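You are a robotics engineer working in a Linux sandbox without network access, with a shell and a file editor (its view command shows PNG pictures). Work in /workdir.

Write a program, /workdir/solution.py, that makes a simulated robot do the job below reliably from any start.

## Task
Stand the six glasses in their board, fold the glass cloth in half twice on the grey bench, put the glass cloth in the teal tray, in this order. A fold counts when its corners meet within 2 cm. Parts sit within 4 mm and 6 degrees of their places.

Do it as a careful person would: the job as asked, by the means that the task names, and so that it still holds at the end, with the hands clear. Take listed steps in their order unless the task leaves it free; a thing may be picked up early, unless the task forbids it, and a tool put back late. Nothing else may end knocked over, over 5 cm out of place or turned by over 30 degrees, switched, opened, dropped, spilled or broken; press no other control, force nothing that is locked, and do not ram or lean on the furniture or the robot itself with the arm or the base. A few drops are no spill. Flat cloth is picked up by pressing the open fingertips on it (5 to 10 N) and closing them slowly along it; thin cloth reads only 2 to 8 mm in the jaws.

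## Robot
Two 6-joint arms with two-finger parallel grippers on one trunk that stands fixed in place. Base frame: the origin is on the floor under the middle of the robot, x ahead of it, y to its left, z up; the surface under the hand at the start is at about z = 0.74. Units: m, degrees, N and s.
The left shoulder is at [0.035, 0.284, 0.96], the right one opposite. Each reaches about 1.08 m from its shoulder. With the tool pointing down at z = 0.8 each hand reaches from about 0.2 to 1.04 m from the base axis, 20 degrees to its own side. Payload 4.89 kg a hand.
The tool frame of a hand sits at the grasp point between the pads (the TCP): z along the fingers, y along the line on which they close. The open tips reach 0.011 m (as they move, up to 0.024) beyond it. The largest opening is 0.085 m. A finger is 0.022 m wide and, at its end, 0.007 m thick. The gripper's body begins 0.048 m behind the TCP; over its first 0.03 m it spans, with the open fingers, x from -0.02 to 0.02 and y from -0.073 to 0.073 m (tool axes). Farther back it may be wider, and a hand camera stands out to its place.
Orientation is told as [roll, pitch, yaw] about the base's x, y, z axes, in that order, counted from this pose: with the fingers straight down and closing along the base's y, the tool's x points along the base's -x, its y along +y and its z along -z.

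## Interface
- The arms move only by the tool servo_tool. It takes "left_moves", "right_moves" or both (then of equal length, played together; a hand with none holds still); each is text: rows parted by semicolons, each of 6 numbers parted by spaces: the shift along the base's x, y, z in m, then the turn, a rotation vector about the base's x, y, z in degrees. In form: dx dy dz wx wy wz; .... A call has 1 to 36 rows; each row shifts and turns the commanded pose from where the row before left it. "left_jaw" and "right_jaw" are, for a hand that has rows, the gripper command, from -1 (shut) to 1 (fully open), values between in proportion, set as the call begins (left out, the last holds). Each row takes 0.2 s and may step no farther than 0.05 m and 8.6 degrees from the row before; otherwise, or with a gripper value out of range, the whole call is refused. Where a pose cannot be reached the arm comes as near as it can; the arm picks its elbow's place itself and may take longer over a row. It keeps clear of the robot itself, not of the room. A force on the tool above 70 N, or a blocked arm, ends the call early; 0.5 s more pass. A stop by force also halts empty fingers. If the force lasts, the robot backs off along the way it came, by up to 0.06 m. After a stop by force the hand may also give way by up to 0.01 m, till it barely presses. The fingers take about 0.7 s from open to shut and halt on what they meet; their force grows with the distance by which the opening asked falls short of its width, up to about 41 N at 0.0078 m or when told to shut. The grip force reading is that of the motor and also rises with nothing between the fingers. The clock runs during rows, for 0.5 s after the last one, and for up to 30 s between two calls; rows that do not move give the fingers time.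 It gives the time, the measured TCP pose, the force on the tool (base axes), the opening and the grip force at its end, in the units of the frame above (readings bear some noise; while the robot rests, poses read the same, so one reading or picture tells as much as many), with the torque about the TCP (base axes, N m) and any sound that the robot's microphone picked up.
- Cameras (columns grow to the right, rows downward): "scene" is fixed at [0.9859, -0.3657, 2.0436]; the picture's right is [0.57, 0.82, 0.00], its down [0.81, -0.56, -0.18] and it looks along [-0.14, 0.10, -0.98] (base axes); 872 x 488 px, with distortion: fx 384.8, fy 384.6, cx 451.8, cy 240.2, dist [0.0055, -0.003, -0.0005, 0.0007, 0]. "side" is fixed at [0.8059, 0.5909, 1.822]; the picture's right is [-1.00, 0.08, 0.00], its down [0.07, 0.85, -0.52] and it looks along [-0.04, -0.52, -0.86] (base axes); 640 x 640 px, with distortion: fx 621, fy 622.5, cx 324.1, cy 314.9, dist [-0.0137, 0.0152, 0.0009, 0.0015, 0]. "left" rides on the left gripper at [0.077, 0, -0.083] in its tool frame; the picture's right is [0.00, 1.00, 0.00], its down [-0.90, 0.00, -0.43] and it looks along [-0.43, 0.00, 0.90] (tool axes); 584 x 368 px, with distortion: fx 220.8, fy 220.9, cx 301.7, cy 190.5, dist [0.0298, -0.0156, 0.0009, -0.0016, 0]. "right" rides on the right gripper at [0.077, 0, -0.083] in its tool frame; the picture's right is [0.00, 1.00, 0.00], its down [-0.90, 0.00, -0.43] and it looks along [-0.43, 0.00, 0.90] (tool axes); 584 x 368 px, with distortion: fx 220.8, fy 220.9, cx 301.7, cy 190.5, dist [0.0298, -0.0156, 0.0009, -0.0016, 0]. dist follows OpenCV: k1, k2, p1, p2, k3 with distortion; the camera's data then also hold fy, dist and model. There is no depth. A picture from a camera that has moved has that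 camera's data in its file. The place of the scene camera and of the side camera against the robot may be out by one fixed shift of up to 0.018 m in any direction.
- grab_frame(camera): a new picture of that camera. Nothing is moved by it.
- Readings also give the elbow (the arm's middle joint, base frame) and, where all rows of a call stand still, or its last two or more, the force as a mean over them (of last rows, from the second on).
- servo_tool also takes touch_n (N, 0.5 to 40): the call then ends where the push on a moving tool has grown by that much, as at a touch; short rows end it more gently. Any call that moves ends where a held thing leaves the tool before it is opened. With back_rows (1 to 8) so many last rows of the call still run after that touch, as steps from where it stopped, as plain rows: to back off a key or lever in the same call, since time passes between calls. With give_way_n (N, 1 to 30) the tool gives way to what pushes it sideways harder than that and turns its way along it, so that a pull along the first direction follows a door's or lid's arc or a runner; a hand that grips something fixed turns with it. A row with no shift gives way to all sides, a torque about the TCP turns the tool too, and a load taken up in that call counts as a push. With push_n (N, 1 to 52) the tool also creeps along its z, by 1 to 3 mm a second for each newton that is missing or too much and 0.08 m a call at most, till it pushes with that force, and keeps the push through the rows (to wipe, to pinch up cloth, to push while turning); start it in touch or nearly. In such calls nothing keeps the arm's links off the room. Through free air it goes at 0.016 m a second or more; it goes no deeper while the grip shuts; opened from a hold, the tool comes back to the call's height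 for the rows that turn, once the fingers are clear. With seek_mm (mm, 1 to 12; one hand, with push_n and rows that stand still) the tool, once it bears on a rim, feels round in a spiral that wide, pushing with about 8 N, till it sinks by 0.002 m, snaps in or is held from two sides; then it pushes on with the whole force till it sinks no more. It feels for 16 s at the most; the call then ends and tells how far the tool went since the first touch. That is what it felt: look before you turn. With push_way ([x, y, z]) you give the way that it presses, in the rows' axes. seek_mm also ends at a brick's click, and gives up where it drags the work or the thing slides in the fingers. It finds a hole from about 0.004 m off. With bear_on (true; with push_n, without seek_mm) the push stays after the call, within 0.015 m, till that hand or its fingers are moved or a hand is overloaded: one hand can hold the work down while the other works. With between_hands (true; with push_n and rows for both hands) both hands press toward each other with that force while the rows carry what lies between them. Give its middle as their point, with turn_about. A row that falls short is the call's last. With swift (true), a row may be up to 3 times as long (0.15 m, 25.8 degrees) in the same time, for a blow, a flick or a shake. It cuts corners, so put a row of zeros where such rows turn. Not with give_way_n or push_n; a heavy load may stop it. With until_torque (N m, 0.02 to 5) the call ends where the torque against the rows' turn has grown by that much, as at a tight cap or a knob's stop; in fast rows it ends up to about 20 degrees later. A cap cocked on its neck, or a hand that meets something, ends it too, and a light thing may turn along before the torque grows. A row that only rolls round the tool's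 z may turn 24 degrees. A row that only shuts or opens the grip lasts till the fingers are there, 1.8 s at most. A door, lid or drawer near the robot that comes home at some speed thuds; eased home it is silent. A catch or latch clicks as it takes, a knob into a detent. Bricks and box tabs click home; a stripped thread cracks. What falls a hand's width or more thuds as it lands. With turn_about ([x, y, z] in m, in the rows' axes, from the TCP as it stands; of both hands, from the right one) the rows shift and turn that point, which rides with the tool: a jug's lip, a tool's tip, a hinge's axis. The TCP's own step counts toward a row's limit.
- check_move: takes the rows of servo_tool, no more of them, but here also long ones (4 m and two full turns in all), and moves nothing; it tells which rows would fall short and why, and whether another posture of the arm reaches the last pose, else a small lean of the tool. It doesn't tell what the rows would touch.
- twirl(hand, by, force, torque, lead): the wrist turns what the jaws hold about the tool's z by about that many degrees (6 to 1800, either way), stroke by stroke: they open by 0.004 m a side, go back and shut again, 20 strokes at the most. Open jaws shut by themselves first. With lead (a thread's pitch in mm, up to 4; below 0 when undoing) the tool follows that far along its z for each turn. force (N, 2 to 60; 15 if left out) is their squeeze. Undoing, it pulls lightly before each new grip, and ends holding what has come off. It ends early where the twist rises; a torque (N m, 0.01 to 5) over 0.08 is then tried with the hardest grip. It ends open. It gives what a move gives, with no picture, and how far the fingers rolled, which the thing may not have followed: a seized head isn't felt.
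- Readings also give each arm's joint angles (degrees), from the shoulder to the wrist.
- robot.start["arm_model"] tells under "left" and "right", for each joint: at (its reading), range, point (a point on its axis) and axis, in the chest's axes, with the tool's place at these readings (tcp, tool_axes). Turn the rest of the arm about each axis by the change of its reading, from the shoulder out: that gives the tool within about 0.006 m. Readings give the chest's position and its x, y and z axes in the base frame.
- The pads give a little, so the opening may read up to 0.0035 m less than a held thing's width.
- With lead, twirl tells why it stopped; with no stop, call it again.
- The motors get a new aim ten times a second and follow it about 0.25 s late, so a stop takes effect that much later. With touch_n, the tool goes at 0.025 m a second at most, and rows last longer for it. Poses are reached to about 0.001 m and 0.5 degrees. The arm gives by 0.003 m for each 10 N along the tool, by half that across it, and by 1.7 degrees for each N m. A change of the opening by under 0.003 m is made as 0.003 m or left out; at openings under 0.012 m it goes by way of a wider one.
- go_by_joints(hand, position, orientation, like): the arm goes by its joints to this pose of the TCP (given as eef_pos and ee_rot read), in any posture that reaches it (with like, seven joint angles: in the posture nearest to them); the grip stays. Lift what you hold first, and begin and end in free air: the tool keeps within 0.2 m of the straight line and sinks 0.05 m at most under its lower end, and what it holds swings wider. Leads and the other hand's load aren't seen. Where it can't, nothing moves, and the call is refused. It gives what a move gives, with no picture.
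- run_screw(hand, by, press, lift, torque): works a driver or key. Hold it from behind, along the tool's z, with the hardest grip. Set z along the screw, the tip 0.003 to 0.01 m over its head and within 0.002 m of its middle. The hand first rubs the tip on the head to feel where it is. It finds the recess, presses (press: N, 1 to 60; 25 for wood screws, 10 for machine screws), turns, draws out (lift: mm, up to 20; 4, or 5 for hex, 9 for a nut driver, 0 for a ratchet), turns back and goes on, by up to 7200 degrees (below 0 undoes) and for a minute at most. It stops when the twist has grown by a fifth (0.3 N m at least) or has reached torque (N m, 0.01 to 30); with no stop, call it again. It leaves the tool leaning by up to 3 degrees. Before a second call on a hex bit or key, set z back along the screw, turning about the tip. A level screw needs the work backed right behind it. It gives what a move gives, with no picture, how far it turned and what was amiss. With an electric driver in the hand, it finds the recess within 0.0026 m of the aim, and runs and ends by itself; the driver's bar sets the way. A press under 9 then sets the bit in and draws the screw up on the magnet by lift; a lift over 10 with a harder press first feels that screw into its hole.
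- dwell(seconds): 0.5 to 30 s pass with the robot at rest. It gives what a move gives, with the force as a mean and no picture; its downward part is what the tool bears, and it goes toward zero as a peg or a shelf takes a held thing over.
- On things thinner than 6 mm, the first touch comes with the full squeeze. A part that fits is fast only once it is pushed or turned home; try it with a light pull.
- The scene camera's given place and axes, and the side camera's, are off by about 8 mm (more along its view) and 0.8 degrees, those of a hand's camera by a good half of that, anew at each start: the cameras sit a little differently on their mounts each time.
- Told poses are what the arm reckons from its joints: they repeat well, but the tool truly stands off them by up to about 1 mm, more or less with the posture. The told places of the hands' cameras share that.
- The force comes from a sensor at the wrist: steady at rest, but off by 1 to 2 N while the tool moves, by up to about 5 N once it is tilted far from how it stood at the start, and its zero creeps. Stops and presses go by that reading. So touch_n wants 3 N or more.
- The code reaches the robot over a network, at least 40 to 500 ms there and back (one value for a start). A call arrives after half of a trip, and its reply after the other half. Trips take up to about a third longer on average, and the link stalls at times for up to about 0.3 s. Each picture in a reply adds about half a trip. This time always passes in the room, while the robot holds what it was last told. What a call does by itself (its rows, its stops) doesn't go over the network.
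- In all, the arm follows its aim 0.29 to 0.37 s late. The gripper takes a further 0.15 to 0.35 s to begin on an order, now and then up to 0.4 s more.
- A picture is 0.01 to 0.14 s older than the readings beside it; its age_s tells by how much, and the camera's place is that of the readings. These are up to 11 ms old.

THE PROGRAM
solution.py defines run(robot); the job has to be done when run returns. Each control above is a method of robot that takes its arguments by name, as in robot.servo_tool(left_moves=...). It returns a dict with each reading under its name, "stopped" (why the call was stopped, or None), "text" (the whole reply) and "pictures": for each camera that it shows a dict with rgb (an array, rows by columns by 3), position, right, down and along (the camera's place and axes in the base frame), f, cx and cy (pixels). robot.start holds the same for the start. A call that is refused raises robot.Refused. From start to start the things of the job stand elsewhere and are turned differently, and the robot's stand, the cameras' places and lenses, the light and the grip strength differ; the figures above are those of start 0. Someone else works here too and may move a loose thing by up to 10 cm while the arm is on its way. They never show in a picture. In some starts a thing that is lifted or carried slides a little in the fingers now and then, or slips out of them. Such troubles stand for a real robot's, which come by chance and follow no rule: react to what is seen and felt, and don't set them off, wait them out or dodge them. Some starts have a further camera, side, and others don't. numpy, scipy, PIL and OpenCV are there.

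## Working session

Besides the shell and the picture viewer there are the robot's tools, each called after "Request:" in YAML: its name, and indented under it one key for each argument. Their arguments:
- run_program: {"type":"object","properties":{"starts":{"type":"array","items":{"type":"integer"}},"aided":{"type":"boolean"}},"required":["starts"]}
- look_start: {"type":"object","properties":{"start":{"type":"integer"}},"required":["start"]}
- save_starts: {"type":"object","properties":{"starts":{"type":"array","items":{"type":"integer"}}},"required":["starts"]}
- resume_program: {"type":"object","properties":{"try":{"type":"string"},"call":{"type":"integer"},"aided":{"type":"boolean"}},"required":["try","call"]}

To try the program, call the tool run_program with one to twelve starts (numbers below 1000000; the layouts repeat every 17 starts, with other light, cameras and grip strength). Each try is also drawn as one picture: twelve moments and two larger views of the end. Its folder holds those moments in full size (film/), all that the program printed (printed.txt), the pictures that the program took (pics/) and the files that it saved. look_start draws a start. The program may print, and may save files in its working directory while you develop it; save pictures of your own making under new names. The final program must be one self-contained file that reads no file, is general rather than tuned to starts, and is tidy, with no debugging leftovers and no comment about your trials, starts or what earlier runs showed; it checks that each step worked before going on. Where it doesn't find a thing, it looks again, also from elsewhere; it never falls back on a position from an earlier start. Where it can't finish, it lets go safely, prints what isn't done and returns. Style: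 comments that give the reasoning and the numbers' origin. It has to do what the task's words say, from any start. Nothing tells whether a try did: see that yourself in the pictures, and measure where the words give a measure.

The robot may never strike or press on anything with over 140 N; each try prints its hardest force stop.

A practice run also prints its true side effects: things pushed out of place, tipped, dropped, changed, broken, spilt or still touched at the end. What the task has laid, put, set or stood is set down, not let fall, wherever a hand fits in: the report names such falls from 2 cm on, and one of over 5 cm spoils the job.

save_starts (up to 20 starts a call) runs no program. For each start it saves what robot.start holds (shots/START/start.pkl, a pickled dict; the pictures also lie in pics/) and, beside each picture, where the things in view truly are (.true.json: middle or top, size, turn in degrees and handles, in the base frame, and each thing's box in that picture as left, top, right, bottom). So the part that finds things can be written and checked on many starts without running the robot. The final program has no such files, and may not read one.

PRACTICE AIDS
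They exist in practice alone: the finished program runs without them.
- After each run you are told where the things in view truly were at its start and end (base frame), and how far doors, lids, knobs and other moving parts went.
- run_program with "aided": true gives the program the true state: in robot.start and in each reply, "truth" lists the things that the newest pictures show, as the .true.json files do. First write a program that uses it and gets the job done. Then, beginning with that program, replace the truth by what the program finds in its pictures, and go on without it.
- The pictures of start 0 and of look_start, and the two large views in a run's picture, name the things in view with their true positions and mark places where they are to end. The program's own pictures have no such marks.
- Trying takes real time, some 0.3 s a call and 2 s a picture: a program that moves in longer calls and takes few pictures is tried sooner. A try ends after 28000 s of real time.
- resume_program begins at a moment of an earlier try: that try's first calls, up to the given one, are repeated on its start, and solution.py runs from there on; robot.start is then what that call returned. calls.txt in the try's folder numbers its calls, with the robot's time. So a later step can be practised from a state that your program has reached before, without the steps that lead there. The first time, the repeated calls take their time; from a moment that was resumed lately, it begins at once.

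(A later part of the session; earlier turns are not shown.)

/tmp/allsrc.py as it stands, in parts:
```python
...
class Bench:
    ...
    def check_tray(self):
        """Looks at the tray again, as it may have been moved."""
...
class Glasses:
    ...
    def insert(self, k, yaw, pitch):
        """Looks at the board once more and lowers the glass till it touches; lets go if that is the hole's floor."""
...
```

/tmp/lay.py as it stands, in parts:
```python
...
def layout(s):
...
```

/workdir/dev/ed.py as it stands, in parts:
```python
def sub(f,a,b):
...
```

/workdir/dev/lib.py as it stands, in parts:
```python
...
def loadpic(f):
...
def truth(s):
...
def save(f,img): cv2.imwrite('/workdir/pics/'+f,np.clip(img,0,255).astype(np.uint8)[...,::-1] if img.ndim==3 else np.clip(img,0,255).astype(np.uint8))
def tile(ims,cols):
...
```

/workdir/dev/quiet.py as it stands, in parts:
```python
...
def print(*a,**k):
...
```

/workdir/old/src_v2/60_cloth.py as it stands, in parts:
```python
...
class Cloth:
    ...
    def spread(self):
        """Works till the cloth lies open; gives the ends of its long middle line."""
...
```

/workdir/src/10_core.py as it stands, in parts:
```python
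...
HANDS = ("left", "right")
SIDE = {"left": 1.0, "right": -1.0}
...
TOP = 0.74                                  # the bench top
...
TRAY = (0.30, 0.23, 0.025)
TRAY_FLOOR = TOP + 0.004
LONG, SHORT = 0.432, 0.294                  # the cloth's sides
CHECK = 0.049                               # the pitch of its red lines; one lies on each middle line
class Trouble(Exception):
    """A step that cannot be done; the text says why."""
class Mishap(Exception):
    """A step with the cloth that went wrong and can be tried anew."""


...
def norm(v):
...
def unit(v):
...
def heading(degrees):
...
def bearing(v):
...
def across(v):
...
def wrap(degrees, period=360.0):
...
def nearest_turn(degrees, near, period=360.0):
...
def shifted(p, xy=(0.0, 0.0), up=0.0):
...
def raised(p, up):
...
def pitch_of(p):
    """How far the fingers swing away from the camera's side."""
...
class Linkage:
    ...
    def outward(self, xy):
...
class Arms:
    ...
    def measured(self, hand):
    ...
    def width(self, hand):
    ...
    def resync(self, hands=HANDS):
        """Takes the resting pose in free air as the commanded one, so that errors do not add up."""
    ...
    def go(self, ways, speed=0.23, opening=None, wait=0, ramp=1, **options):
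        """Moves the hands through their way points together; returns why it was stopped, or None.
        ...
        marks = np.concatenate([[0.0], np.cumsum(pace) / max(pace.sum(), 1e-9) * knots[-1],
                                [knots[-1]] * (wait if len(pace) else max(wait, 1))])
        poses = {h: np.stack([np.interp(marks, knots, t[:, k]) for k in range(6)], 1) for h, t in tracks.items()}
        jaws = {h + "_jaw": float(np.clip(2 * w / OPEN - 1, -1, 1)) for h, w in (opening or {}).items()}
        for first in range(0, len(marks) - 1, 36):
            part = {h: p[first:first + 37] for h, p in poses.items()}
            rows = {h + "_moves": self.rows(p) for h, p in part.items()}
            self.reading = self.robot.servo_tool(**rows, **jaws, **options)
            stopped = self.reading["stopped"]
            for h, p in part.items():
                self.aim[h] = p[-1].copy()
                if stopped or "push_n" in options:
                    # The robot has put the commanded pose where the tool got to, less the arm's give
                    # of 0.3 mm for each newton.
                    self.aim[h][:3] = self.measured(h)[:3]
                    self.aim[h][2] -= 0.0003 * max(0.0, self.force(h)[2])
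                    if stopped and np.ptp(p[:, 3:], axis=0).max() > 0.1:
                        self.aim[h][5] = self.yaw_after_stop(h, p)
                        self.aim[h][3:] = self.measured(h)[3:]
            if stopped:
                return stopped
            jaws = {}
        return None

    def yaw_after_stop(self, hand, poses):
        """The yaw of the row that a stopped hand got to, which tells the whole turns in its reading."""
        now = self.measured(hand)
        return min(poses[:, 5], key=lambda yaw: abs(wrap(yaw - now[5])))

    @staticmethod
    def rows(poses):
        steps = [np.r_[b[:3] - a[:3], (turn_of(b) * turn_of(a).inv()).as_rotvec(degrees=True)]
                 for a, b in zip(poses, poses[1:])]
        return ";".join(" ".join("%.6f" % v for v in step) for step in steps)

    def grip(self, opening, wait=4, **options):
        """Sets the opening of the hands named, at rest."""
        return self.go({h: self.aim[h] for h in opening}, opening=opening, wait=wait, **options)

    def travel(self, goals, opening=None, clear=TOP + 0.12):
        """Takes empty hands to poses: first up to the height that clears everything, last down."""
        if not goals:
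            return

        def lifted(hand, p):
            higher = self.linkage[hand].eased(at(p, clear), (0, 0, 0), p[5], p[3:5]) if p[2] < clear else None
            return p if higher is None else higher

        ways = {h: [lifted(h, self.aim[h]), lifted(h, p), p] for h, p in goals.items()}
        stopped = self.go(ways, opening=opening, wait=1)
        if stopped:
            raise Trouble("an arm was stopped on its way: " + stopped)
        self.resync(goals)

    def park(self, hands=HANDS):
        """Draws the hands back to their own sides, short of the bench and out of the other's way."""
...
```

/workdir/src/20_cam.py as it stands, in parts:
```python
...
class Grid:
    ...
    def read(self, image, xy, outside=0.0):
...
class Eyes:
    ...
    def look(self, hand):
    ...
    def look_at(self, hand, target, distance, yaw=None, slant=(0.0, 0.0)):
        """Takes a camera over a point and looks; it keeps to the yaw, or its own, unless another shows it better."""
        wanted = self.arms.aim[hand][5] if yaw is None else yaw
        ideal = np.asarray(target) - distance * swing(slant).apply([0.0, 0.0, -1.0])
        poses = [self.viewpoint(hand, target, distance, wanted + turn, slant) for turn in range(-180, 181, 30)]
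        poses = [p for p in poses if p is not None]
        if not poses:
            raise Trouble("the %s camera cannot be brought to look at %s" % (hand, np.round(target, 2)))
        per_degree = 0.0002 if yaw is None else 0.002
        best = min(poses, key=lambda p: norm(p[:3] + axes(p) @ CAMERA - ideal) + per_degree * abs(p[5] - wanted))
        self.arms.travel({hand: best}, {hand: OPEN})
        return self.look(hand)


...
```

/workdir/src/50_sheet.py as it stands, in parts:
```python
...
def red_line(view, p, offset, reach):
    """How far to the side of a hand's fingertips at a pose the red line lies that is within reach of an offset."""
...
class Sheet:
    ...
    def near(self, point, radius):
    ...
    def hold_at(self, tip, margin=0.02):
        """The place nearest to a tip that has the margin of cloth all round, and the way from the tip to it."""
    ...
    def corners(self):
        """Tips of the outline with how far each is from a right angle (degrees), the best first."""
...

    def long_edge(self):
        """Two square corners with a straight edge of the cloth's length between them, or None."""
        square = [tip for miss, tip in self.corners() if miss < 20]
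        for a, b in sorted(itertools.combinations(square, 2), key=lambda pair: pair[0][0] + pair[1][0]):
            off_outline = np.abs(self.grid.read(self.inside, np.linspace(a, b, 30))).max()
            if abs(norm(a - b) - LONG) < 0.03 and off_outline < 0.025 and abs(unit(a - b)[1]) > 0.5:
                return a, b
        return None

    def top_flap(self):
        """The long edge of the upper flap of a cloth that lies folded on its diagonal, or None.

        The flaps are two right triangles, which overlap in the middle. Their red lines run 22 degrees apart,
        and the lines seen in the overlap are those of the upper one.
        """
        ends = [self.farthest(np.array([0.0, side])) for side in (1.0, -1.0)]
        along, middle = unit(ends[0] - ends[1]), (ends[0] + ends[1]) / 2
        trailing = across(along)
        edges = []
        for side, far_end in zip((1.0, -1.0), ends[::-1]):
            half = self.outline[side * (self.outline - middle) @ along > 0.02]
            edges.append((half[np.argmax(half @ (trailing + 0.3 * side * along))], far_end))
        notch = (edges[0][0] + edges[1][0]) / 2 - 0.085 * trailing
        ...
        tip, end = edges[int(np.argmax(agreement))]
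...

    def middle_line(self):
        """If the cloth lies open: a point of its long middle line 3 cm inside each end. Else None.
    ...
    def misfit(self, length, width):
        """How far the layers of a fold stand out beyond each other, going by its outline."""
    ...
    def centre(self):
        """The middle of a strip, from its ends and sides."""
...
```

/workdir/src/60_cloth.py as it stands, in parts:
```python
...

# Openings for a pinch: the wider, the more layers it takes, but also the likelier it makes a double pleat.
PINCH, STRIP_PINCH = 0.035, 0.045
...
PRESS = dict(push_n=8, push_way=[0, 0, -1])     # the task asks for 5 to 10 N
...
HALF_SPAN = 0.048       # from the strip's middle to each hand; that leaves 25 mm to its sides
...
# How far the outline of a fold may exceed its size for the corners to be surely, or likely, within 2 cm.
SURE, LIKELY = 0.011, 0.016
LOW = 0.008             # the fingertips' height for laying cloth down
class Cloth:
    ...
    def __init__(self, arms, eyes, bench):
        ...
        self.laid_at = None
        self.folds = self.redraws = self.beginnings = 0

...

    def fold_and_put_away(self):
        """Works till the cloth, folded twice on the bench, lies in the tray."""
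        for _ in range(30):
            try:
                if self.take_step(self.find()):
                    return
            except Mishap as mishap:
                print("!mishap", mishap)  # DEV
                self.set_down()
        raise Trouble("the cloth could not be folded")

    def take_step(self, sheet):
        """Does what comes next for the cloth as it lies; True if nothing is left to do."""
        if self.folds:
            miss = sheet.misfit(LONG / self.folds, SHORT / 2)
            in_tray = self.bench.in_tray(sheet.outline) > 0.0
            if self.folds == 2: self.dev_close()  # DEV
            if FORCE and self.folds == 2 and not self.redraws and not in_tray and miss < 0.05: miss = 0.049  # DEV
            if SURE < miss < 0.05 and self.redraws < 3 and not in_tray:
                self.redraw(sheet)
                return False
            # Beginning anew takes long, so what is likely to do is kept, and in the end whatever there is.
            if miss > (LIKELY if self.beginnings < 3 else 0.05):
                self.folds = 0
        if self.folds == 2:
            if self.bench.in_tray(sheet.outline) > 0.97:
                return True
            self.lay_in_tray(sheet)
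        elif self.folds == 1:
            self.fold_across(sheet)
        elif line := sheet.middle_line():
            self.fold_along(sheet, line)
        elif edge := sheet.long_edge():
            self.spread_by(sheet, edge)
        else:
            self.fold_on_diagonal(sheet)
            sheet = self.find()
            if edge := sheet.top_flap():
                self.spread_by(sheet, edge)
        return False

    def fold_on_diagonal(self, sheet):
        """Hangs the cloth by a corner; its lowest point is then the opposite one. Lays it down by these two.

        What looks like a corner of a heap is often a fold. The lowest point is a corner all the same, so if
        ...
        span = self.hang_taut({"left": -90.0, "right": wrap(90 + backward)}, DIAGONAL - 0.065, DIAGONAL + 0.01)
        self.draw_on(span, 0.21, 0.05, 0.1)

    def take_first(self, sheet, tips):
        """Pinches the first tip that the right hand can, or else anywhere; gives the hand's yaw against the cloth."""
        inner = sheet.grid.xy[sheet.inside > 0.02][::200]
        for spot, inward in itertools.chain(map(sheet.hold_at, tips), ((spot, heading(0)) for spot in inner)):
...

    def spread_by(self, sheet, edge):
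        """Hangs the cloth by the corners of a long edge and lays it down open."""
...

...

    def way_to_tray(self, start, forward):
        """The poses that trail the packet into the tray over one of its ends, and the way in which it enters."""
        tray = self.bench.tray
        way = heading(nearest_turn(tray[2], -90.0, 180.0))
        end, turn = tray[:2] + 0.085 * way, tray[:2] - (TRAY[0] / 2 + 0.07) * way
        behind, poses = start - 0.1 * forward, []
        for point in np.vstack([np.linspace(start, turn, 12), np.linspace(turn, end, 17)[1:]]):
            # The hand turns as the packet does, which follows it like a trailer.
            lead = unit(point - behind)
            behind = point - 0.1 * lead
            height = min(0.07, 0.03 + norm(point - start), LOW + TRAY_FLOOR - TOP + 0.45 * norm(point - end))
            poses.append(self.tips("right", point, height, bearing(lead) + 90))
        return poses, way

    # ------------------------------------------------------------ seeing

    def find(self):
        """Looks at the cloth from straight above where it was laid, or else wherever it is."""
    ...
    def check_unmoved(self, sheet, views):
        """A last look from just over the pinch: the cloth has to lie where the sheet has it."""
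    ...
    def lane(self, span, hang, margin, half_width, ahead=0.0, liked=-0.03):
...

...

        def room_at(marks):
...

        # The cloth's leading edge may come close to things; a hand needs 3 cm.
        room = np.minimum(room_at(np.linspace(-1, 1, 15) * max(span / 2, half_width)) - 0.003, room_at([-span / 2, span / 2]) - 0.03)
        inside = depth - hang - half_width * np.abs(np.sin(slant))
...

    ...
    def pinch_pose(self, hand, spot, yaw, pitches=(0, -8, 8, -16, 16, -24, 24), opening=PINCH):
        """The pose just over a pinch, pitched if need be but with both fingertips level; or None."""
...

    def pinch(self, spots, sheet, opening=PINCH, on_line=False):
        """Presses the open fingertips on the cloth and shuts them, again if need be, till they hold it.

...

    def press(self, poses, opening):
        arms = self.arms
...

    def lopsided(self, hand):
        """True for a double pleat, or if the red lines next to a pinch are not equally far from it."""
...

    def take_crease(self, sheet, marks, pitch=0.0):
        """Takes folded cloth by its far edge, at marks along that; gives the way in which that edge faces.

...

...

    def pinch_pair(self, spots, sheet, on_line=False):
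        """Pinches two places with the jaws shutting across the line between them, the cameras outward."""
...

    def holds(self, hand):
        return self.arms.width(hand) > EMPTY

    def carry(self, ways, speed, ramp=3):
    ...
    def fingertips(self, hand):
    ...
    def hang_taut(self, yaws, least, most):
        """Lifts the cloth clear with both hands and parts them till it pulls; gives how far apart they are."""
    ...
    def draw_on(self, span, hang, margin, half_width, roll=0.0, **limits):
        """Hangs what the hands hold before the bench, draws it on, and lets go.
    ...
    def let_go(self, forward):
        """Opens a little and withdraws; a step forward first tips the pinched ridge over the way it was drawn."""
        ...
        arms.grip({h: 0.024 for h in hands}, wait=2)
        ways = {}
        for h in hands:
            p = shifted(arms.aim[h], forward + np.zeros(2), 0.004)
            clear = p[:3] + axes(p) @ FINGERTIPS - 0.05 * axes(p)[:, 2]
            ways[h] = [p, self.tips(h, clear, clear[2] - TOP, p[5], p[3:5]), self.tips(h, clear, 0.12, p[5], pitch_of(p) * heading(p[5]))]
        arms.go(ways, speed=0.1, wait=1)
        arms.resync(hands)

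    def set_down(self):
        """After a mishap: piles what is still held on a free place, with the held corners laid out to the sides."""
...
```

```bash
cd /workdir; grep -H "lane" runs/050_start*/log.txt | cut -c6-80 | awk '{printf "%s y%s in%s room%s sl%s | ", substr($1,10,2),$4,$6,$8,$10} END {print ""}'; ls runs/050_start56/film | tr '\n' ' '; ls runs/050_start56/pics | grep scene.png | tr '\n' ' '; sed -n '/GLASSES/,$p' runs/050_start56/log.txt | grep -n -B3 -A3 "lane" | head -20 | cut -c1-170; grep calibrated runs/050_start56/log.txt
```

```text
51 y-0.010 in0.050 room0.016 sl0 | 51 y-0.090 in0.035 room0.000 sl0 | 51 y-0.030 in0.060 room0.061 sl0 | 51 y-0.040 in0.050 room0.051 sl0 | 51 y-0.040 in0.050 room0.051 sl0 | 52 y-0.030 in0.050 room0.045 sl0 | 52 y-0.030 in0.050 room0.005 sl0 | 52 y-0.020 in0.050 room0.046 sl0 | 52 y-0.020 in0.050 room0.005 sl0 | 52 y-0.030 in0.050 room0.006 sl0 | 53 y0.160 in0.050 room0.006 sl0 | 53 y0.150 in0.050 room0.008 sl0 | 53 y0.070 in0.050 room0.001 sl0 | 54 y0.040 in0.050 room0.015 sl0 | 54 y0.030 in0.050 room0.055 sl0 | 54 y-0.020 in0.060 room0.049 sl0 | 54 y0.090 in0.050 room0.162 sl0 | 54 y0.090 in0.050 room0.162 sl0 | 54 y0.090 in0.050 room0.162 sl0 | 54 y0.090 in0.050 room0.162 sl0 | 55 y-0.060 in0.050 room-0.000 sl0 | 55 y-0.060 in0.047 room-0.001 sl0 | 55 y-0.060 in0.050 room0.030 sl0 | 55 y-0.060 in0.060 room0.055 sl0 | 55 y0.020 in0.050 room0.100 sl0 | 56 y-0.040 in0.050 room-0.001 sl0 | 56 y-0.040 in0.050 room0.007 sl0 | 57 y0.050 in0.050 room0.011 sl0 | 57 y0.120 in0.023 room0.002 sl0 | 58 y0.090 in0.050 room0.046 sl0 | 58 y-0.020 in0.050 room0.015 sl0 | 58 y-0.020 in0.050 room0.015 sl0 | 58 y0.010 in0.060 room0.049 sl0 | 58 y0.060 in0.050 room0.062 sl0 | 58 y0.060 in0.050 room0.061 sl0 | 58 y0.060 in0.050 room0.061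 sl0 | 58 y0.060 in0.050 room0.061 sl0 | 59 y0.050 in0.060 room0.056 sl0 | 59 y0.090 in0.050 room0.050 sl0 | 59 y0.050 in0.050 room0.057 sl0 | 59 y0.050 in0.060 room0.057 sl0 | 59 y0.120 in0.050 room0.080 sl0 | 59 y0.120 in0.050 room0.080 sl0 | 59 y0.050 in0.060 room0.056 sl0 | 60 y-0.030 in0.050 room0.070 sl0 | 60 y0.060 in0.050 room0.037 sl0 | 60 y-0.030 in0.060 room0.130 sl0 | 60 y-0.040 in0.050 room0.096 sl0 | 60 y-0.040 in0.050 room0.095 sl0 | 61 y-0.030 in0.060 room0.139 sl0 | 61 y-0.020 in0.050 room0.042 sl0 | 62 y0.070 in0.047 room0.000 sl0 | 62 y0.110 in0.005 room0.002 sl0 | 62 y0.030 in0.060 room0.050 sl0 | 62 y0.010 in0.050 room0.050 sl0 | 62 y0.010 in0.050 room0.050 sl0 | 
00_0s.png 01_41s.png 02_67s.png 03_102s.png 04_152s.png 05_214s.png 06_277s.png 07_371s.png 08_494s.png 09_610s.png 10_652s.png 11_701s.png 000_scene.png 221_scene.png 243_scene.png 267_scene.png 271_scene.png 316_scene.png 355_scene.png 377_scene.png 412_scene.png 416_scene.png 26-  span 0.502 pull 1.2
27-  span 0.510 pull 1.9
28-[230 t=407 real=1638] taut [[0.607, -0.304, 1.079], [0.595, -0.047, 1.012], [0.607, 0.261, 1.082], [0.604, 0.067, 0.861]] open 0.17 top 1.082 
29:  lane y -0.040 inside 0.050 room -0.001 slant 0
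30-[234 t=418 real=1748] drawn [[0.745, -0.32, 0.757], [0.683, -0.067, 0.744], [0.748, 0.24, 0.76], [0.536, 0.049, 0.748]] open 0.48 top 0.782 
31-[239 t=426 real=1780] found [[0.743, -0.321, 0.755], [0.678, -0.085, 0.745], [0.77, 0.202, 0.755], [0.534, 0.035, 0.747]] open 0.54 top 0.779 
32-  flaps [[[0.533, 0.037], [0.749, -0.326]], [[0.606, -0.076], [0.774, 0.203]]] [-0.19  0.98] 0.326 182.54435352868026
--
74-  span 0.485 pull 1.2
75-  span 0.493 pull 1.5
76-[368 t=681 real=3394] taut [[0.626, -0.119, 0.871], [0.613, -0.295, 1.071], [0.621, 0.078, 0.857], [0.612, 0.247, 1.064]] open 0.17 top 1.081 
77:  lane y -0.040 inside 0.050 room 0.007 slant 0
78-[372 t=692 real=3478] drawn [[0.552, -0.142, 0.746], [0.743, -0.315, 0.751], [0.538, 0.058, 0.741], [0.752, 0.229, 0.75]] open 0.55 top 0.77 
79-[377 t=700 real=3504] found [[0.547, -0.15, 0.747], [0.751, -0.316, 0.744], [0.541, 0.052, 0.741], [0.742, 0.193, 0.751]] open 0.56 top 0.767 
80-TROUBLE out of dev time
calibrated right [ 0.8142 -0.4421 -2.5843 -0.0012  0.0021 -0.0038 -0.0072  0.0153 -0.0042] 0.9022727272727272
calibrated left [ 0.8352  0.3324 63.5822 -0.0003 -0.0015  0.002  -0.0045  0.0009 -0.0015] 0.8676171079429735
```

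```bash
cd /workdir; python3 - <<'E'
import sys; sys.path.insert(0,'/workdir/dev')
from lib import *
ims=[]
for n in (221,243,267,271):
    p=loadpic('runs/050_start56/pics/%d_scene.png'%n); im=p['rgb'][130:430,250:610]
    ims.append(cv2.resize(im,None,fx=2,fy=2,interpolation=cv2.INTER_CUBIC))
save('a.png',tile(ims,2))
E
```

```text
(no output)
```

View /workdir/pics/a.png

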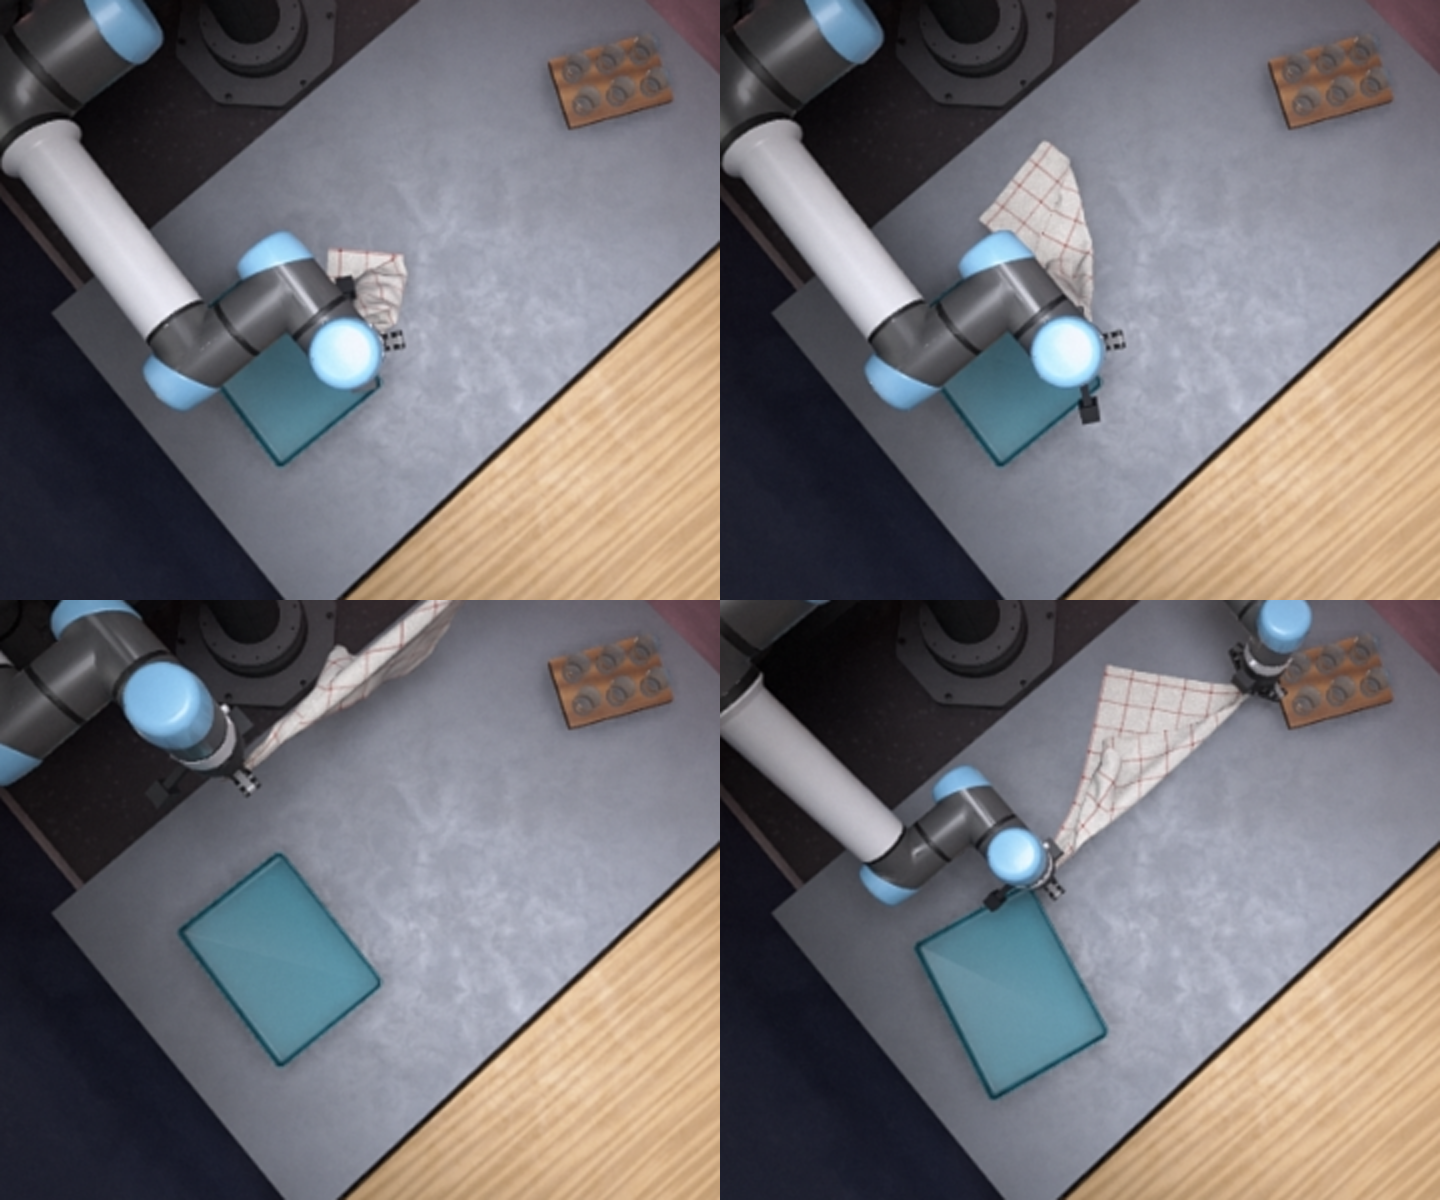

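```bash
cd /workdir; cat dev/lay.py dev/t_tray.py; grep -h "calibrated right" runs/050_start*/log.txt | cut -c1-50; python3 - <<'E'
import sys; sys.path.insert(0,'/workdir/dev')
from lib import *
import lay
for s in range(17): L=lay.layout(s); print(s,L.tray.round(3),round(L.edge,3),L.board.round(3))
print(truth(5)['teal tray'])
E
```

```text
import sys; sys.path.insert(0,'/workdir/dev')
from lib import *
import json,glob
def layout(s):
    T={}
    for f in glob.glob('/workdir/shots/%d/pics/*.true.json'%s):
        d=json.load(open(f))
        for t in (d if isinstance(d,list) else d['things']): T[t['name']]=t
    B=Bench(None,None); b=T['tasting board']; t=T['linen tray']; g=T['grey bench']['top']
    B.board=np.array([*b['centre'][:2],b['yaw']]); B.tray=np.array([*t['top'][:2],t['yaw']]); B.edge=g[0]-0.34; B.left=g[1]+0.59
    return B
if __name__=='__main__':
  ims=[]
  for s in range(17):
    B=layout(s); C=Cloth(None,None,B)
    print(s,'edge %.2f'%B.edge,'W',np.round(C.lane(0.261,0.28),3),'flat',np.round(C.lane(0.216,0.3),3),'tail',np.round(C.lane(0.1,0.33),3))
    R=C.room()>0; im=np.dstack([R*200]*3).astype(np.uint8)[35:240,10:400]; im=np.ascontiguousarray(im[::-1,::-1]); cv2.putText(im,str(s),(5,20),0,0.6,(0,255,255),2); ims.append(im)
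  ims+=[ims[0]*0]*3
  cv2.imwrite('/workdir/pics/m.png',np.vstack([np.hstack(ims[i:i+4]) for i in range(0,20,4)]))
import sys; sys.path.insert(0,'/workdir/dev')
from lay import *
import io,contextlib
ims=[]
for s in range(17):
    B=layout(s); st=pickle.load(open(f'/workdir/shots/{s}/start.pkl','rb'))
    class R: start=st
    A=Arms(R); C=Cloth(A,None,B)
    f=io.StringIO()
    with contextlib.redirect_stdout(f): e=C.lane(0.096,0.196,0.05,SHORT/4,0.025,B.tray[1]+0.46)
    m=(e['left']+e['right'])/2; P,way=C.way_to_tray(m-(0.006,0),heading(0)); P=np.array(P)
    print(s,f.getvalue().strip(),'dy %.2f'%(m[1]-B.tray[1]),'yaw %.0f..%.0f step %.0f lean %.0f'%(P[:,5].min(),P[:,5].max(),np.abs(np.diff(P[:,5])).max(),np.linalg.norm(P[:,3:5],axis=1).max()))
    g=Grid((0.35,-0.8),(1.25,0.5),0.0036); im=np.zeros(g.shape+(3,),np.uint8); im[B.top(0,g)]=90; im[g.fill(rectangle(B.tray,TRAY))]=(0,140,140); im[g.fill(rectangle(B.board,BOARD))]=(200,120,0)
    for k in list(range(0,len(P),4))+[len(P)-1]:
        p=P[k]; xy=(p[:3]+axes(p)@FINGERTIPS)[:2]; r=rectangle((*(xy-0.085*heading(p[5]-90)),p[5]-90),(0.216,0.15)); cv2.polylines(im,[g.index(r)[:,::-1].astype(np.int32)],True,(255,255,255) if k in(0,len(P)-1) else (160,160,160),1)
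    cv2.putText(im,str(s),(5,20),0,0.6,(255,255,0),2); ims.append(im)
save('a.png',tile(ims,4))
calibrated right [ 0.7221 -0.4313 -3.1611  0.0055 
calibrated right [ 0.7419 -0.4716  1.3733  0.0024 
calibrated right [  0.7118  -0.3155 -22.7559  -0.0
calibrated right [ 0.8525 -0.3688 21.0947 -0.0038 
calibrated right [ 0.8093 -0.4413 17.5058 -0.0016 
calibrated right [ 0.8142 -0.4421 -2.5843 -0.0012 
calibrated right [  0.6521  -0.4132 -13.256   -0.0
calibrated right [  0.757   -0.3999 -10.908    0. 
calibrated right [ 0.818  -0.3436 -1.1682  0.0037 
calibrated right [ 0.7968 -0.5047 22.7875 -0.0053 
calibrated right [ 0.643  -0.5483  9.4866 -0.0041 
calibrated right [ 0.7479 -0.399  -8.7003 -0.0038 
0 [  0.722  -0.43  -93.   ] 0.49 [   0.894    0.167 -154.   ]
1 [  0.743  -0.47  -89.   ] 0.44 [  0.835   0.023 -95.   ]
2 [   0.714   -0.316 -113.   ] 0.44 [  0.833   0.342 157.   ]
3 [  0.853  -0.368 -69.   ] 0.54 [  0.916   0.388 165.   ]
4 [  0.81   -0.441 -73.   ] 0.54 [  0.838   0.305 -98.   ]
5 [  0.813  -0.443 -93.   ] 0.49 [   0.835    0.333 -116.   ]
6 [   0.651   -0.414 -103.   ] 0.44 [ 0.811  0.241 75.   ]
7 [   0.757   -0.401 -101.   ] 0.44 [ 0.876  0.242 19.   ]
8 [  0.819  -0.345 -91.   ] 0.59 [ 1.088  0.204 81.   ]
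9 [  0.798  -0.503 -67.   ] 0.49 [  0.954   0.17  -10.   ]
10 [  0.643  -0.548 -81.   ] 0.44 [  0.842   0.12  -93.   ]
11 [  0.749  -0.398 -99.   ] 0.54 [  0.918   0.196 166.   ]
12 [  0.743  -0.516 -69.   ] 0.44 [  0.809   0.263 -27.   ]
13 [   0.773   -0.403 -102.   ] 0.44 [   0.737    0.31  -180.   ]
14 [  0.805  -0.475 -93.   ] 0.49 [  0.876   0.12  -65.   ]
15 [  0.838  -0.274 -97.   ] 0.59 [  1.043   0.325 -11.   ]
16 [  0.724  -0.484 -90.   ] 0.54 [ 0.9    0.047 78.   ]
{'name': 'teal tray', 'centre': [0.813, -0.443, 0.752], 'size': [0.23, 0.3, 0.025], 'yaw': -93.0, 'tilt': 0, 'foot_top_z': [0.74, 0.765], 'box': [107, 158, 252, 289]}
```

```bash
cd /workdir; sed -i "s/B.tray=np.array(\[\*t\['top'\]\[:2\],t\['yaw'\]\])/B.tray=np.array([*t['top'][:2],t['yaw']+90])/" dev/lay.py; grep -E "^ +\[[0-9]+\] \[" runs/0[45]*/log.txt | grep -v "thud\|heard\|sound" | cut -c6-190 | tail -20; grep -h STOP runs/0[45]*/log.txt | sed 's/.*STOP//; s/row [0-9]*//' | cut -c1-70 | sort | uniq -c; cat dev/ed.py; cat dev/state.py | cut -c1-300 | head -5
```

```text
043_start12/log.txt:   [119] ['right hand out of reach, approached as far as the arm can: row 5 (row 5: joint 3 at its end (1 is at the shoulder); short by 0.009 m and 0.0']
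045_start30/log.txt:   [277] ['left hand out of reach, approached as far as the arm can: row 11 (row 11: the arm would meet the other arm; short by 0.015 m and 5.0 degrees']
045_start30/log.txt:   [279] ['left hand out of reach, approached as far as the arm can: row 1 (row 1: the arm would meet the other arm; short by 0.009 m and 1.0 degrees)']
045_start30/log.txt:   [280] ['left hand out of reach, approached as far as the arm can: row 1 (row 1: the arm would meet the other arm; short by 0.006 m and 0.0 degrees)']
045_start30/log.txt:   [281] ["left hand out of reach, approached as far as the arm can: row 1 (row 1: the arm would meet the robot's body; short by 0.0 m and 0.0 degrees)"]
045_start30/log.txt:   [286] ['left hand out of reach, approached as far as the arm can: row 1 (row 1: the arm would meet the other arm; short by 0.007 m and 0.0 degrees)']
045_start30/log.txt:   [293] ['left hand out of reach, approached as far as the arm can: row 3 (row 3: the arm would meet the other arm; short by 0.011 m and 0.0 degrees)']
045_start30/log.txt:   [297] ['left hand out of reach, approached as far as the arm can: row 4 (row 4: the arm would meet the other arm; short by 0.018 m and 0.0 degrees)']
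045_start30/log.txt:   [312] ['right hand out of reach, approached as far as the arm can: row 9 (row 9: joint 3 at its end (1 is at the shoulder); short by 0.023 m and 0.0']
045_start30/log.txt:   [314] ['left hand out of reach, approached as far as the arm can: row 1 (row 1: the arm would meet the other arm; short by 0.005 m and 0.0 degrees)', 'right hand 
048_start0/log.txt:   [11] ['right hand out of reach, approached as far as the arm can: row 2 (row 2: the arm would meet the other arm; short by 0.002 m and 4.0 degrees)']
048_start0/log.txt:   [12] ['right hand out of reach, approached as far as the arm can: row 2 (row 2: the arm would meet the other arm; short by 0.002 m and 5.0 degrees)']
048_start0/log.txt:   [17] ['right hand out of reach, approached as far as the arm can: row 2 (row 2: the arm would meet the other arm; short by 0.002 m and 4.0 degrees)']
048_start0/log.txt:   [18] ['right hand out of reach, approached as far as the arm can: row 2 (row 2: the arm would meet the other arm; short by 0.003 m and 7.0 degrees)']
048_start0/log.txt:   [24] ['right hand out of reach, approached as far as the arm can: row 2 (row 2: the arm would meet the other arm; short by 0.002 m and 5.0 degrees)']
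050_start59/log.txt:   [298] ['right hand out of reach, approached as far as the arm can: row 7 (row 7: joint 3 at its end (1 is at the shoulder); short by 0.03 m and 0.0 ']
      1  stopped in  (left hand): the force on the tool passed its limit at 70
      1  stopped in  (left hand): the force on the tool passed its limit at 80
      7  stopped in  (left hand): the held thing left the tool; the commanded 
      1  stopped in  (right hand): the force on the tool passed its limit at 7
     12  stopped in  (right hand): the held thing left the tool; the commanded
def sub(f,a,b):
    f='/workdir/'+f; s=open(f).read(); assert s.count(a)==1,(f,s.count(a),a); open(f,'w').write(s.replace(a,b))
def between(f,a,b,new):
    f='/workdir/'+f; s=open(f).read(); i=s.index(a); j=s.index(b,i) if b else len(s); open(f,'w').write(s[:i]+new+s[j:])
STATE={'040_start4': {'mount': {'left': [-0.0003581273354466503, -0.00047593608336193963, -0.0026022611144497112, -0.012038907591521373, 0.000246433884564145, 0.0028616630744563837], 'right': [-0.001, 0.0063, 0.0043, -0.0032, -0.0073, 0.0122]}, 'grey': {'left': [0.9592448472976685, 0.996894955635070
```

```bash
cd /workdir; cp -r src old/src_v3; cat > /tmp/e.py <<'E'
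import sys; sys.path.insert(0,'/workdir/dev')
from ed import *
F='src/10_core.py'
sub(F,'"""A step with the cloth that went wrong and can be tried anew."""','"""A step that went wrong and can be tried anew."""')
sub(F,'''            stopped = self.reading["stopped"]
''','''            stopped = self.reading["stopped"] or ("out of reach" in self.reading["text"] and "an arm fell short") or None
''')
sub(F,'''        if stopped:
            raise Trouble("an arm was stopped on its way: " + stopped)
        self.resync(goals)''','''        self.resync(goals)
        if stopped:
            raise Mishap("an arm was stopped on its way: " + stopped)''')
sub('src/20_cam.py','raise Trouble("the %s camera cannot be brought','raise Mishap("the %s camera cannot be brought')
F='src/50_sheet.py'
between(F,'    def long_edge(self):','    def top_flap','''    def long_edge(self):
        """The corners of a long edge of a cloth that lies more than half open, or None; the best comes first.

        A pleat may kink the edge by 4 cm, and a corner that a hand has left is seldom quite square.
        """
        tips = [(miss, tip) for miss, tip in self.corners() if miss < 35] if self.area > 0.53 * LONG * SHORT else []
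        edges = []
        for (miss, a), (other_miss, b) in itertools.combinations(tips, 2):
            off_outline = np.abs(self.grid.read(self.inside, np.linspace(a, b, 30))).max()
            if miss < 20 and abs(norm(a - b) - LONG) < 0.03 and off_outline < 0.045 and abs(unit(a - b)[1]) > 0.5:
                # The edge nearer to the robot has trailed, so its corners are the less likely to be turned over.
                edges.append((miss + other_miss + 100 * (a[0] + b[0]), a, b))
        return min(edges, key=lambda edge: edge[0])[1:] if edges else None

''')
F='src/60_cloth.py'
between(F,'# Openings for a pinch','PRESS =','''# Openings for a pinch: the strip's has to draw in two layers.
PINCH, STRIP_PINCH = 0.035, 0.045
# What shut fingers read: up to 0.7 mm on nothing, up to 1.8 mm on a mere hem, which slips under the cloth's
# weight, 2 to 3.6 mm on a ridge of one layer and 4 mm or more on a ridge of two.
EMPTY, ONE_LAYER, TWO_LAYERS = 0.0008, 0.00185, 0.00385
''')
sub(F,'SURE, LIKELY = 0.011, 0.016','SURE, LIKELY = 0.009, 0.013')
sub(F,'self.folds = self.redraws = self.beginnings = 0','self.folds = self.redraws = self.beginnings = 0')
between(F,'    def fold_and_put_away(self):','    def fold_on_diagonal','''    def fold_and_put_away(self):
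        """Works till the cloth, folded twice on the bench, lies in the tray."""
        self.bench.check_tray()
        steps = []
        for _ in range(40):
            try:
                sheet = self.find()
                step = self.next_step(sheet)
                if step is None:
                    return
                # A step that has not helped three times running will not; hanging the cloth up changes its state.
                steps.append(step)
                if steps[-4:] == [step] * 4:
                    steps[-1], self.folds = self.fold_on_diagonal, 0
                steps[-1](sheet)
            except Mishap as mishap:
                print("!mishap", str(mishap)[:60])  # DEV
                self.set_down()
        raise Trouble("the cloth could not be folded")

    def next_step(self, sheet):
        """The step that suits the cloth as it lies; None if nothing is left to do."""
        in_tray = self.bench.in_tray(sheet.outline)
        if self.folds:
            miss = sheet.misfit(LONG / self.folds, SHORT / 2)
            if self.folds == 2: self.dev_close()  # DEV
            # A strip can be put right from far off. In a packet that far off a layer has buckled, and stays so.
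            if SURE < miss < (0.05 if self.folds == 1 else 0.018) and self.redraws < 2 and not in_tray:
                return self.redraw
            # Beginning anew takes long, so what is likely to do is kept, and in the end whatever there is.
            if miss > (LIKELY if self.beginnings < 4 else 0.05):
                self.folds = 0
        if self.folds == 2:
            return self.lay_in_tray if in_tray < 0.97 else None
        if self.folds == 1:
            return self.fold_across
        if sheet.middle_line():
            return self.fold_along
        return self.spread if sheet.long_edge() else self.fold_on_diagonal

''')
sub(F,'''        self.draw_on(span, 0.21, 0.05, 0.1)
''','''        self.draw_on(span, 0.21, 0.05, 0.1)
        sheet = self.find()
        if edge := sheet.top_flap():
            self.spread(sheet, edge)
''')
sub(F,'''Lays it down by these two.
''','''Lays it down by these two,
        which leaves a long edge of its upper flap free, and spreads it by that.
''')
between(F,'    def spread_by(self','    def way_to_tray','''    def spread(self, sheet, edge=None):
        """Hangs the cloth by the corners of a long edge and lays it down open."""
        self.pinch(self.facing([sheet.hold_at(tip, 0.022)[0] for tip in edge or sheet.long_edge()]), sheet)
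        span = self.hang_taut({"left": -90.0, "right": 90.0}, LONG - 0.09, LONG)
        self.draw_on(span, 0.25, 0.05, LONG / 2)

    def fold_along(self, sheet):
        """Lifts the open cloth by its long middle line, so that its halves hang together, and lays it down."""
        self.dev("line", line=sheet.middle_line())  # DEV
        self.pinch(self.facing(sheet.middle_line()), sheet, off_line=np.zeros(2))
        self.folds, self.redraws, self.beginnings = 1, 0, self.beginnings + 1
        self.lay_folded()

    def fold_across(self, sheet):
        """Does the same with the strip's middle line; held at one point only, its halves would splay."""
        middle, yaw = sheet.centre(), bearing(sheet.deep)
        self.dev("centre", centre=sheet.centre())  # DEV
        # One hand stands behind the other; they lean apart so that the left forearm passes the right wrist.
        spots = {"left": (middle + HALF_SPAN * sheet.deep, yaw - 180, (8, 4, 0)),
                 "right": (middle - HALF_SPAN * sheet.deep, yaw, (16, 20, 24))}
        # The half that comes to lie below goes the longer way round the bend under the fingers: it gets 6 mm more.
        self.pinch(spots, sheet, STRIP_PINCH, TWO_LAYERS, 0.003 * sheet.along)
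        self.folds, self.redraws = 2, 0
        self.lay_folded()

    def redraw(self, sheet):
        """Hangs a fold that lies askew by its crease once more, which lets the layers fall even."""
        self.redraws += 1
        half = sheet.length / 2 - 0.035 if self.folds == 1 else HALF_SPAN
        forward = self.take_crease(sheet, {h: SIDE[h] * half for h in HANDS}, 8.0 * (self.folds == 2))
        self.lay_folded(-0.25 * LONG / (3 - self.folds) * forward)

    def lay_folded(self, back=(0.0, 0.0)):
        """Lifts the crease that both hands hold, turns it square to the bench's edge and draws the cloth on.

        back is a shift on the way up, for a crease that is peeled off the bench toward the robot.
        """
        arms = self.arms
        held = {h: self.fingertips(h)[:2] + back for h in HANDS}
        middle, between = (held["left"] + held["right"]) / 2, held["left"] - held["right"]
        hang, half_width = (SHORT / 2, LONG / 2) if self.folds == 1 else (LONG / 2, SHORT / 4)

        def pose_at(hand, turn):
            yaw = arms.aim[hand][5] + turn
            xy = middle + SIDE[hand] * norm(between) / 2 * heading(bearing(between) + turn)
            return self.tips(hand, xy, hang + 0.02, yaw, pitch_of(arms.aim[hand]) * heading(yaw))

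        turns = np.linspace(0.0, wrap(90 - bearing(between)), 10)
        ways = {h: [pose_at(h, turn) for turn in turns] for h in HANDS}
        self.carry({h: way[0] for h, way in ways.items()}, 0.15)
        self.dev("hung")  # DEV
        if abs(turns[-1]) > 10:
            self.carry(ways, 0.1)
        # The fingers hold 2 cm of each half. The strip's holds are 3 cm inside its ends, with any pleat drawn out.
        if self.folds == 1:
            self.draw_on(max(norm(between) + 0.002, LONG - 0.07), hang - 0.02, 0.06, half_width, roll=30.0)
        else:
            # The packet needs room to be taken again and to swing round to the tray.
            self.draw_on(norm(between), hang - 0.02, 0.05, half_width, ahead=0.025, liked=self.bench.tray[1] + 0.46)

    def lay_in_tray(self, sheet):
        """Takes the packet by its crease and trails it over the tray's rim, which keeps the layers even."""
        self.bench.check_tray()
        forward = self.take_crease(sheet, {"right": 0.0})
        poses, way = self.way_to_tray(self.fingertips("right")[:2], forward)
        self.carry({"right": poses}, 0.12, 2)
        self.dev("laid")  # DEV
        self.let_go(0.012 * way)
        self.laid_at = self.bench.tray[:2], (LONG / 2, SHORT / 2)

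''')
between(F,'    def way_to_tray','    # ------------------------------------------------------------ seeing','''    def way_to_tray(self, start, forward):
        """The poses that trail the packet into the tray over its near end, and the way in which it enters."""
        tray = self.bench.tray
        way = heading(wrap(tray[2], 180.0))
        # The packet follows the hand like a trailer 0.1 m long, which cuts corners: so the hand swings out wide.
        marks = [start, tray[:2] - (TRAY[0] / 2 + 0.07) * way - 0.03 * across(way),
                 tray[:2] - 0.08 * way - 0.015 * across(way), tray[:2] + 0.088 * way]
        behind, poses = start - 0.1 * forward, []
        for point in np.vstack([np.linspace(a, b, 13)[1:] for a, b in zip(marks, marks[1:])]):
            lead = unit(point - behind)
            behind = point - 0.1 * lead
            height = min(0.07, 0.03 + norm(point - start), LOW + TRAY_FLOOR - TOP + 0.45 * norm(point - marks[-1]))
            yaw = nearest_turn(bearing(lead) + 90, (poses[-1] if poses else self.arms.aim["right"])[5])
            poses.append(self.tips("right", point, height, yaw))
        return poses, way

''')
sub(F,'''        # The cloth's leading edge may come close to things; a hand needs 3 cm.
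''','''        # The cloth's leading edge may come close to things; a held corner sticks out 3 cm, and can drag the tray along.
''')
sub(F,'room_at([-span / 2, span / 2]) - 0.03)','room_at([-span / 2, span / 2]) - 0.04)')
between(F,'    def pinch(self, spots','    def press(self','''    def pinch(self, spots, sheet, opening=PINCH, least=ONE_LAYER, off_line=None):
        """Presses the open fingertips on the cloth and shuts them, again if need be, till they read the least.

        spots maps a hand to a place and a yaw. With off_line, the pinch is set so far from the nearest red
        line, and has to draw in as much from one side as from the other.
        """
        arms, on_line = self.arms, off_line is not None
        poses = {h: self.pinch_pose(h, *spot, opening=opening) for h, spot in spots.items()}
        if any(p is None for p in poses.values()):
            raise Mishap("there is no room to pinch the cloth")
        arms.travel({h: raised(p, 0.04) for h, p in poses.items()}, {h: opening for h in poses})
        views = {h: self.eyes.look(h) for h in poses}
        self.check_unmoved(sheet, list(views.values()))
        widest = opening + 0.012
        for turn in range(5):
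            for h, p in poses.items():
                if on_line:
                    shift = red_line(self.eyes.look(h) if turn else views[h], p, 0.0, 0.024)
                    poses[h] = shifted(p, shift * across(heading(p[5])) + off_line)
                    print("  %s aim %.1f" % (h, 1000 * shift), end="")  # DEV
                elif turn:
                    poses[h] = shifted(p, 0.005 * unit(sheet.near(p[:2], 0.06).mean(0) - p[:2]))
            self.dev_before(poses)  # DEV
            self.press(poses, opening)
            self.dev_after(poses, opening, on_line)  # DEV
            self.holding += [h for h in poses if arms.width(h) > least
                             and not (on_line and turn < 2 and self.lopsided(h, off_line))]
            poses = {h: p for h, p in poses.items() if h not in self.holding}
            if not poses:
                return
            self.unpinch(poses, opening)
            # Along a line the other hand's hold has raised a ridge already, which a narrower pinch takes whole.
            opening = max(PINCH, opening - 0.003) if on_line and self.holding else min(opening + 0.006, widest)
        if self.holding:
            self.unpinch({h: arms.aim[h] for h in self.holding}, opening)
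            self.holding = []
        raise Mishap("the pinch missed")

    def unpinch(self, poses, opening):
        """Opened while they press, the fingertips lay back what they had drawn in."""
        self.arms.grip({h: opening + 0.006 for h in poses}, wait=3, **PRESS)
        self.arms.go({h: raised(p, 0.04) for h, p in poses.items()}, speed=0.1, wait=1)

''')
between(F,'    def lopsided','    def take_crease','''    def lopsided(self, hand, off_line):
        """True if the red lines to both sides of a pinch show that it has drawn in more from one of them."""
        view, p = self.eyes.look(hand), self.arms.measured(hand)
        # A pinch draws in 18 mm from each side. Each line is seen to 2 mm.
        lines = [red_line(view, p, side * (CHECK - 0.018), 0.018) for side in (-1, 1)]
        print("  %s lines %.1f %.1f" % (hand, *(1000 * np.array(lines))), "%.1f" % (1000 * (sum(lines) + 2 * off_line @ across(heading(p[5])))))  # DEV
        return abs(sum(lines) + 2 * off_line @ across(heading(p[5]))) > 0.008

''')
between(F,'    def pinch_pair','    def holds','''    @staticmethod
    def facing(spots):
        """Two places with the yaws at which the jaws shut across the line between them, the cameras outward."""
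        right, left = sorted(spots, key=lambda spot: spot[1])
        return {"left": (left, bearing(right - left)), "right": (right, bearing(left - right))}

''')
sub(F,'''            ways = {}
            for h in self.holding:
                yaw, aside = 90.0 * np.sign(arms.aim[h][5]), (0.0, 0.08 * SIDE[h] * (len(self.holding) == 2))
                ways[h] = [self.tips(h, self.fingertips(h)[:2], 0.5, arms.aim[h][5]), self.tips(h, middle + aside, 0.5, yaw),
                           self.tips(h, middle + aside, 0.18, yaw), self.tips(h, ends[h], LOW, yaw)]
            arms.go(ways, speed=0.18, ramp=3)
''','''            up, down = {}, {}
            for h in self.holding:
                yaw, over = 90.0 * np.sign(arms.aim[h][5]), middle + (0.0, 0.12 * SIDE[h] * (len(self.holding) == 2))
                up[h] = [self.tips(h, self.fingertips(h)[:2], 0.25, arms.aim[h][5], arms.aim[h][3:5]), self.tips(h, over, 0.5, yaw)]
                down[h] = [self.tips(h, over, 0.18, yaw), self.tips(h, ends[h], LOW, yaw)]
            arms.go(up, speed=0.18, ramp=3, wait=1)
            arms.resync(up)
            arms.go(down, speed=0.18, ramp=3)
''')
E
python3 /tmp/e.py; sed -i 's/P,way=C.way_to_tray/A.aim["right"][5]=90; P,way=C.way_to_tray/' dev/t_tray.py; python3 dev/t_tray.py; grep -n "turned(" src/*.py
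```

```text
0 lane y -0.060 inside 0.050 room 0.053 slant 0 dy 0.37 yaw -27..82 step 22 lean 0
1 lane y -0.200 inside 0.050 room 0.042 slant 0 dy 0.27 yaw -19..87 step 16 lean 0
2 lane y 0.140 inside 0.050 room 0.070 slant 0 dy 0.46 yaw -21..69 step 20 lean 0
3 lane y 0.090 inside 0.050 room 0.151 slant 0 dy 0.46 yaw -11..105 step 22 lean 0
4 lane y 0.020 inside 0.050 room 0.087 slant 0 dy 0.46 yaw -16..100 step 23 lean 0
5 lane y 0.020 inside 0.050 room 0.121 slant 0 dy 0.46 yaw -14..84 step 21 lean 0
6 lane y 0.010 inside 0.050 room 0.050 slant 0 dy 0.42 yaw -29..74 step 23 lean 0
7 lane y 0.060 inside 0.050 room 0.050 slant 0 dy 0.46 yaw -15..77 step 21 lean 0
8 lane y 0.110 inside 0.050 room 0.098 slant 0 dy 0.46 yaw -24..85 step 24 lean 0
9 lane y -0.040 inside 0.050 room 0.089 slant 0 dy 0.46 yaw -11..106 step 23 lean 0
10 lane y -0.110 inside 0.050 room 0.049 slant 0 dy 0.44 yaw -25..92 step 25 lean 0
11 lane y 0.000 inside 0.050 room 0.050 slant 0 dy 0.40 yaw -30..77 step 22 lean 0
12 lane y -0.060 inside 0.050 room 0.169 slant 0 dy 0.46 yaw -12..104 step 23 lean 0
13 lane y 0.060 inside 0.050 room 0.086 slant 0 dy 0.46 yaw -14..77 step 20 lean 0
14 lane y -0.090 inside 0.050 room 0.052 slant 0 dy 0.39 yaw -16..84 step 20 lean 0
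15 lane y 0.150 inside 0.050 room 0.054 slant 0 dy 0.42 yaw -24..80 step 22 lean 4
16 lane y -0.190 inside 0.050 room 0.051 slant 0 dy 0.29 yaw -35..83 step 21 lean 0
src/10_core.py:113:def turned(p, about, degrees):
```

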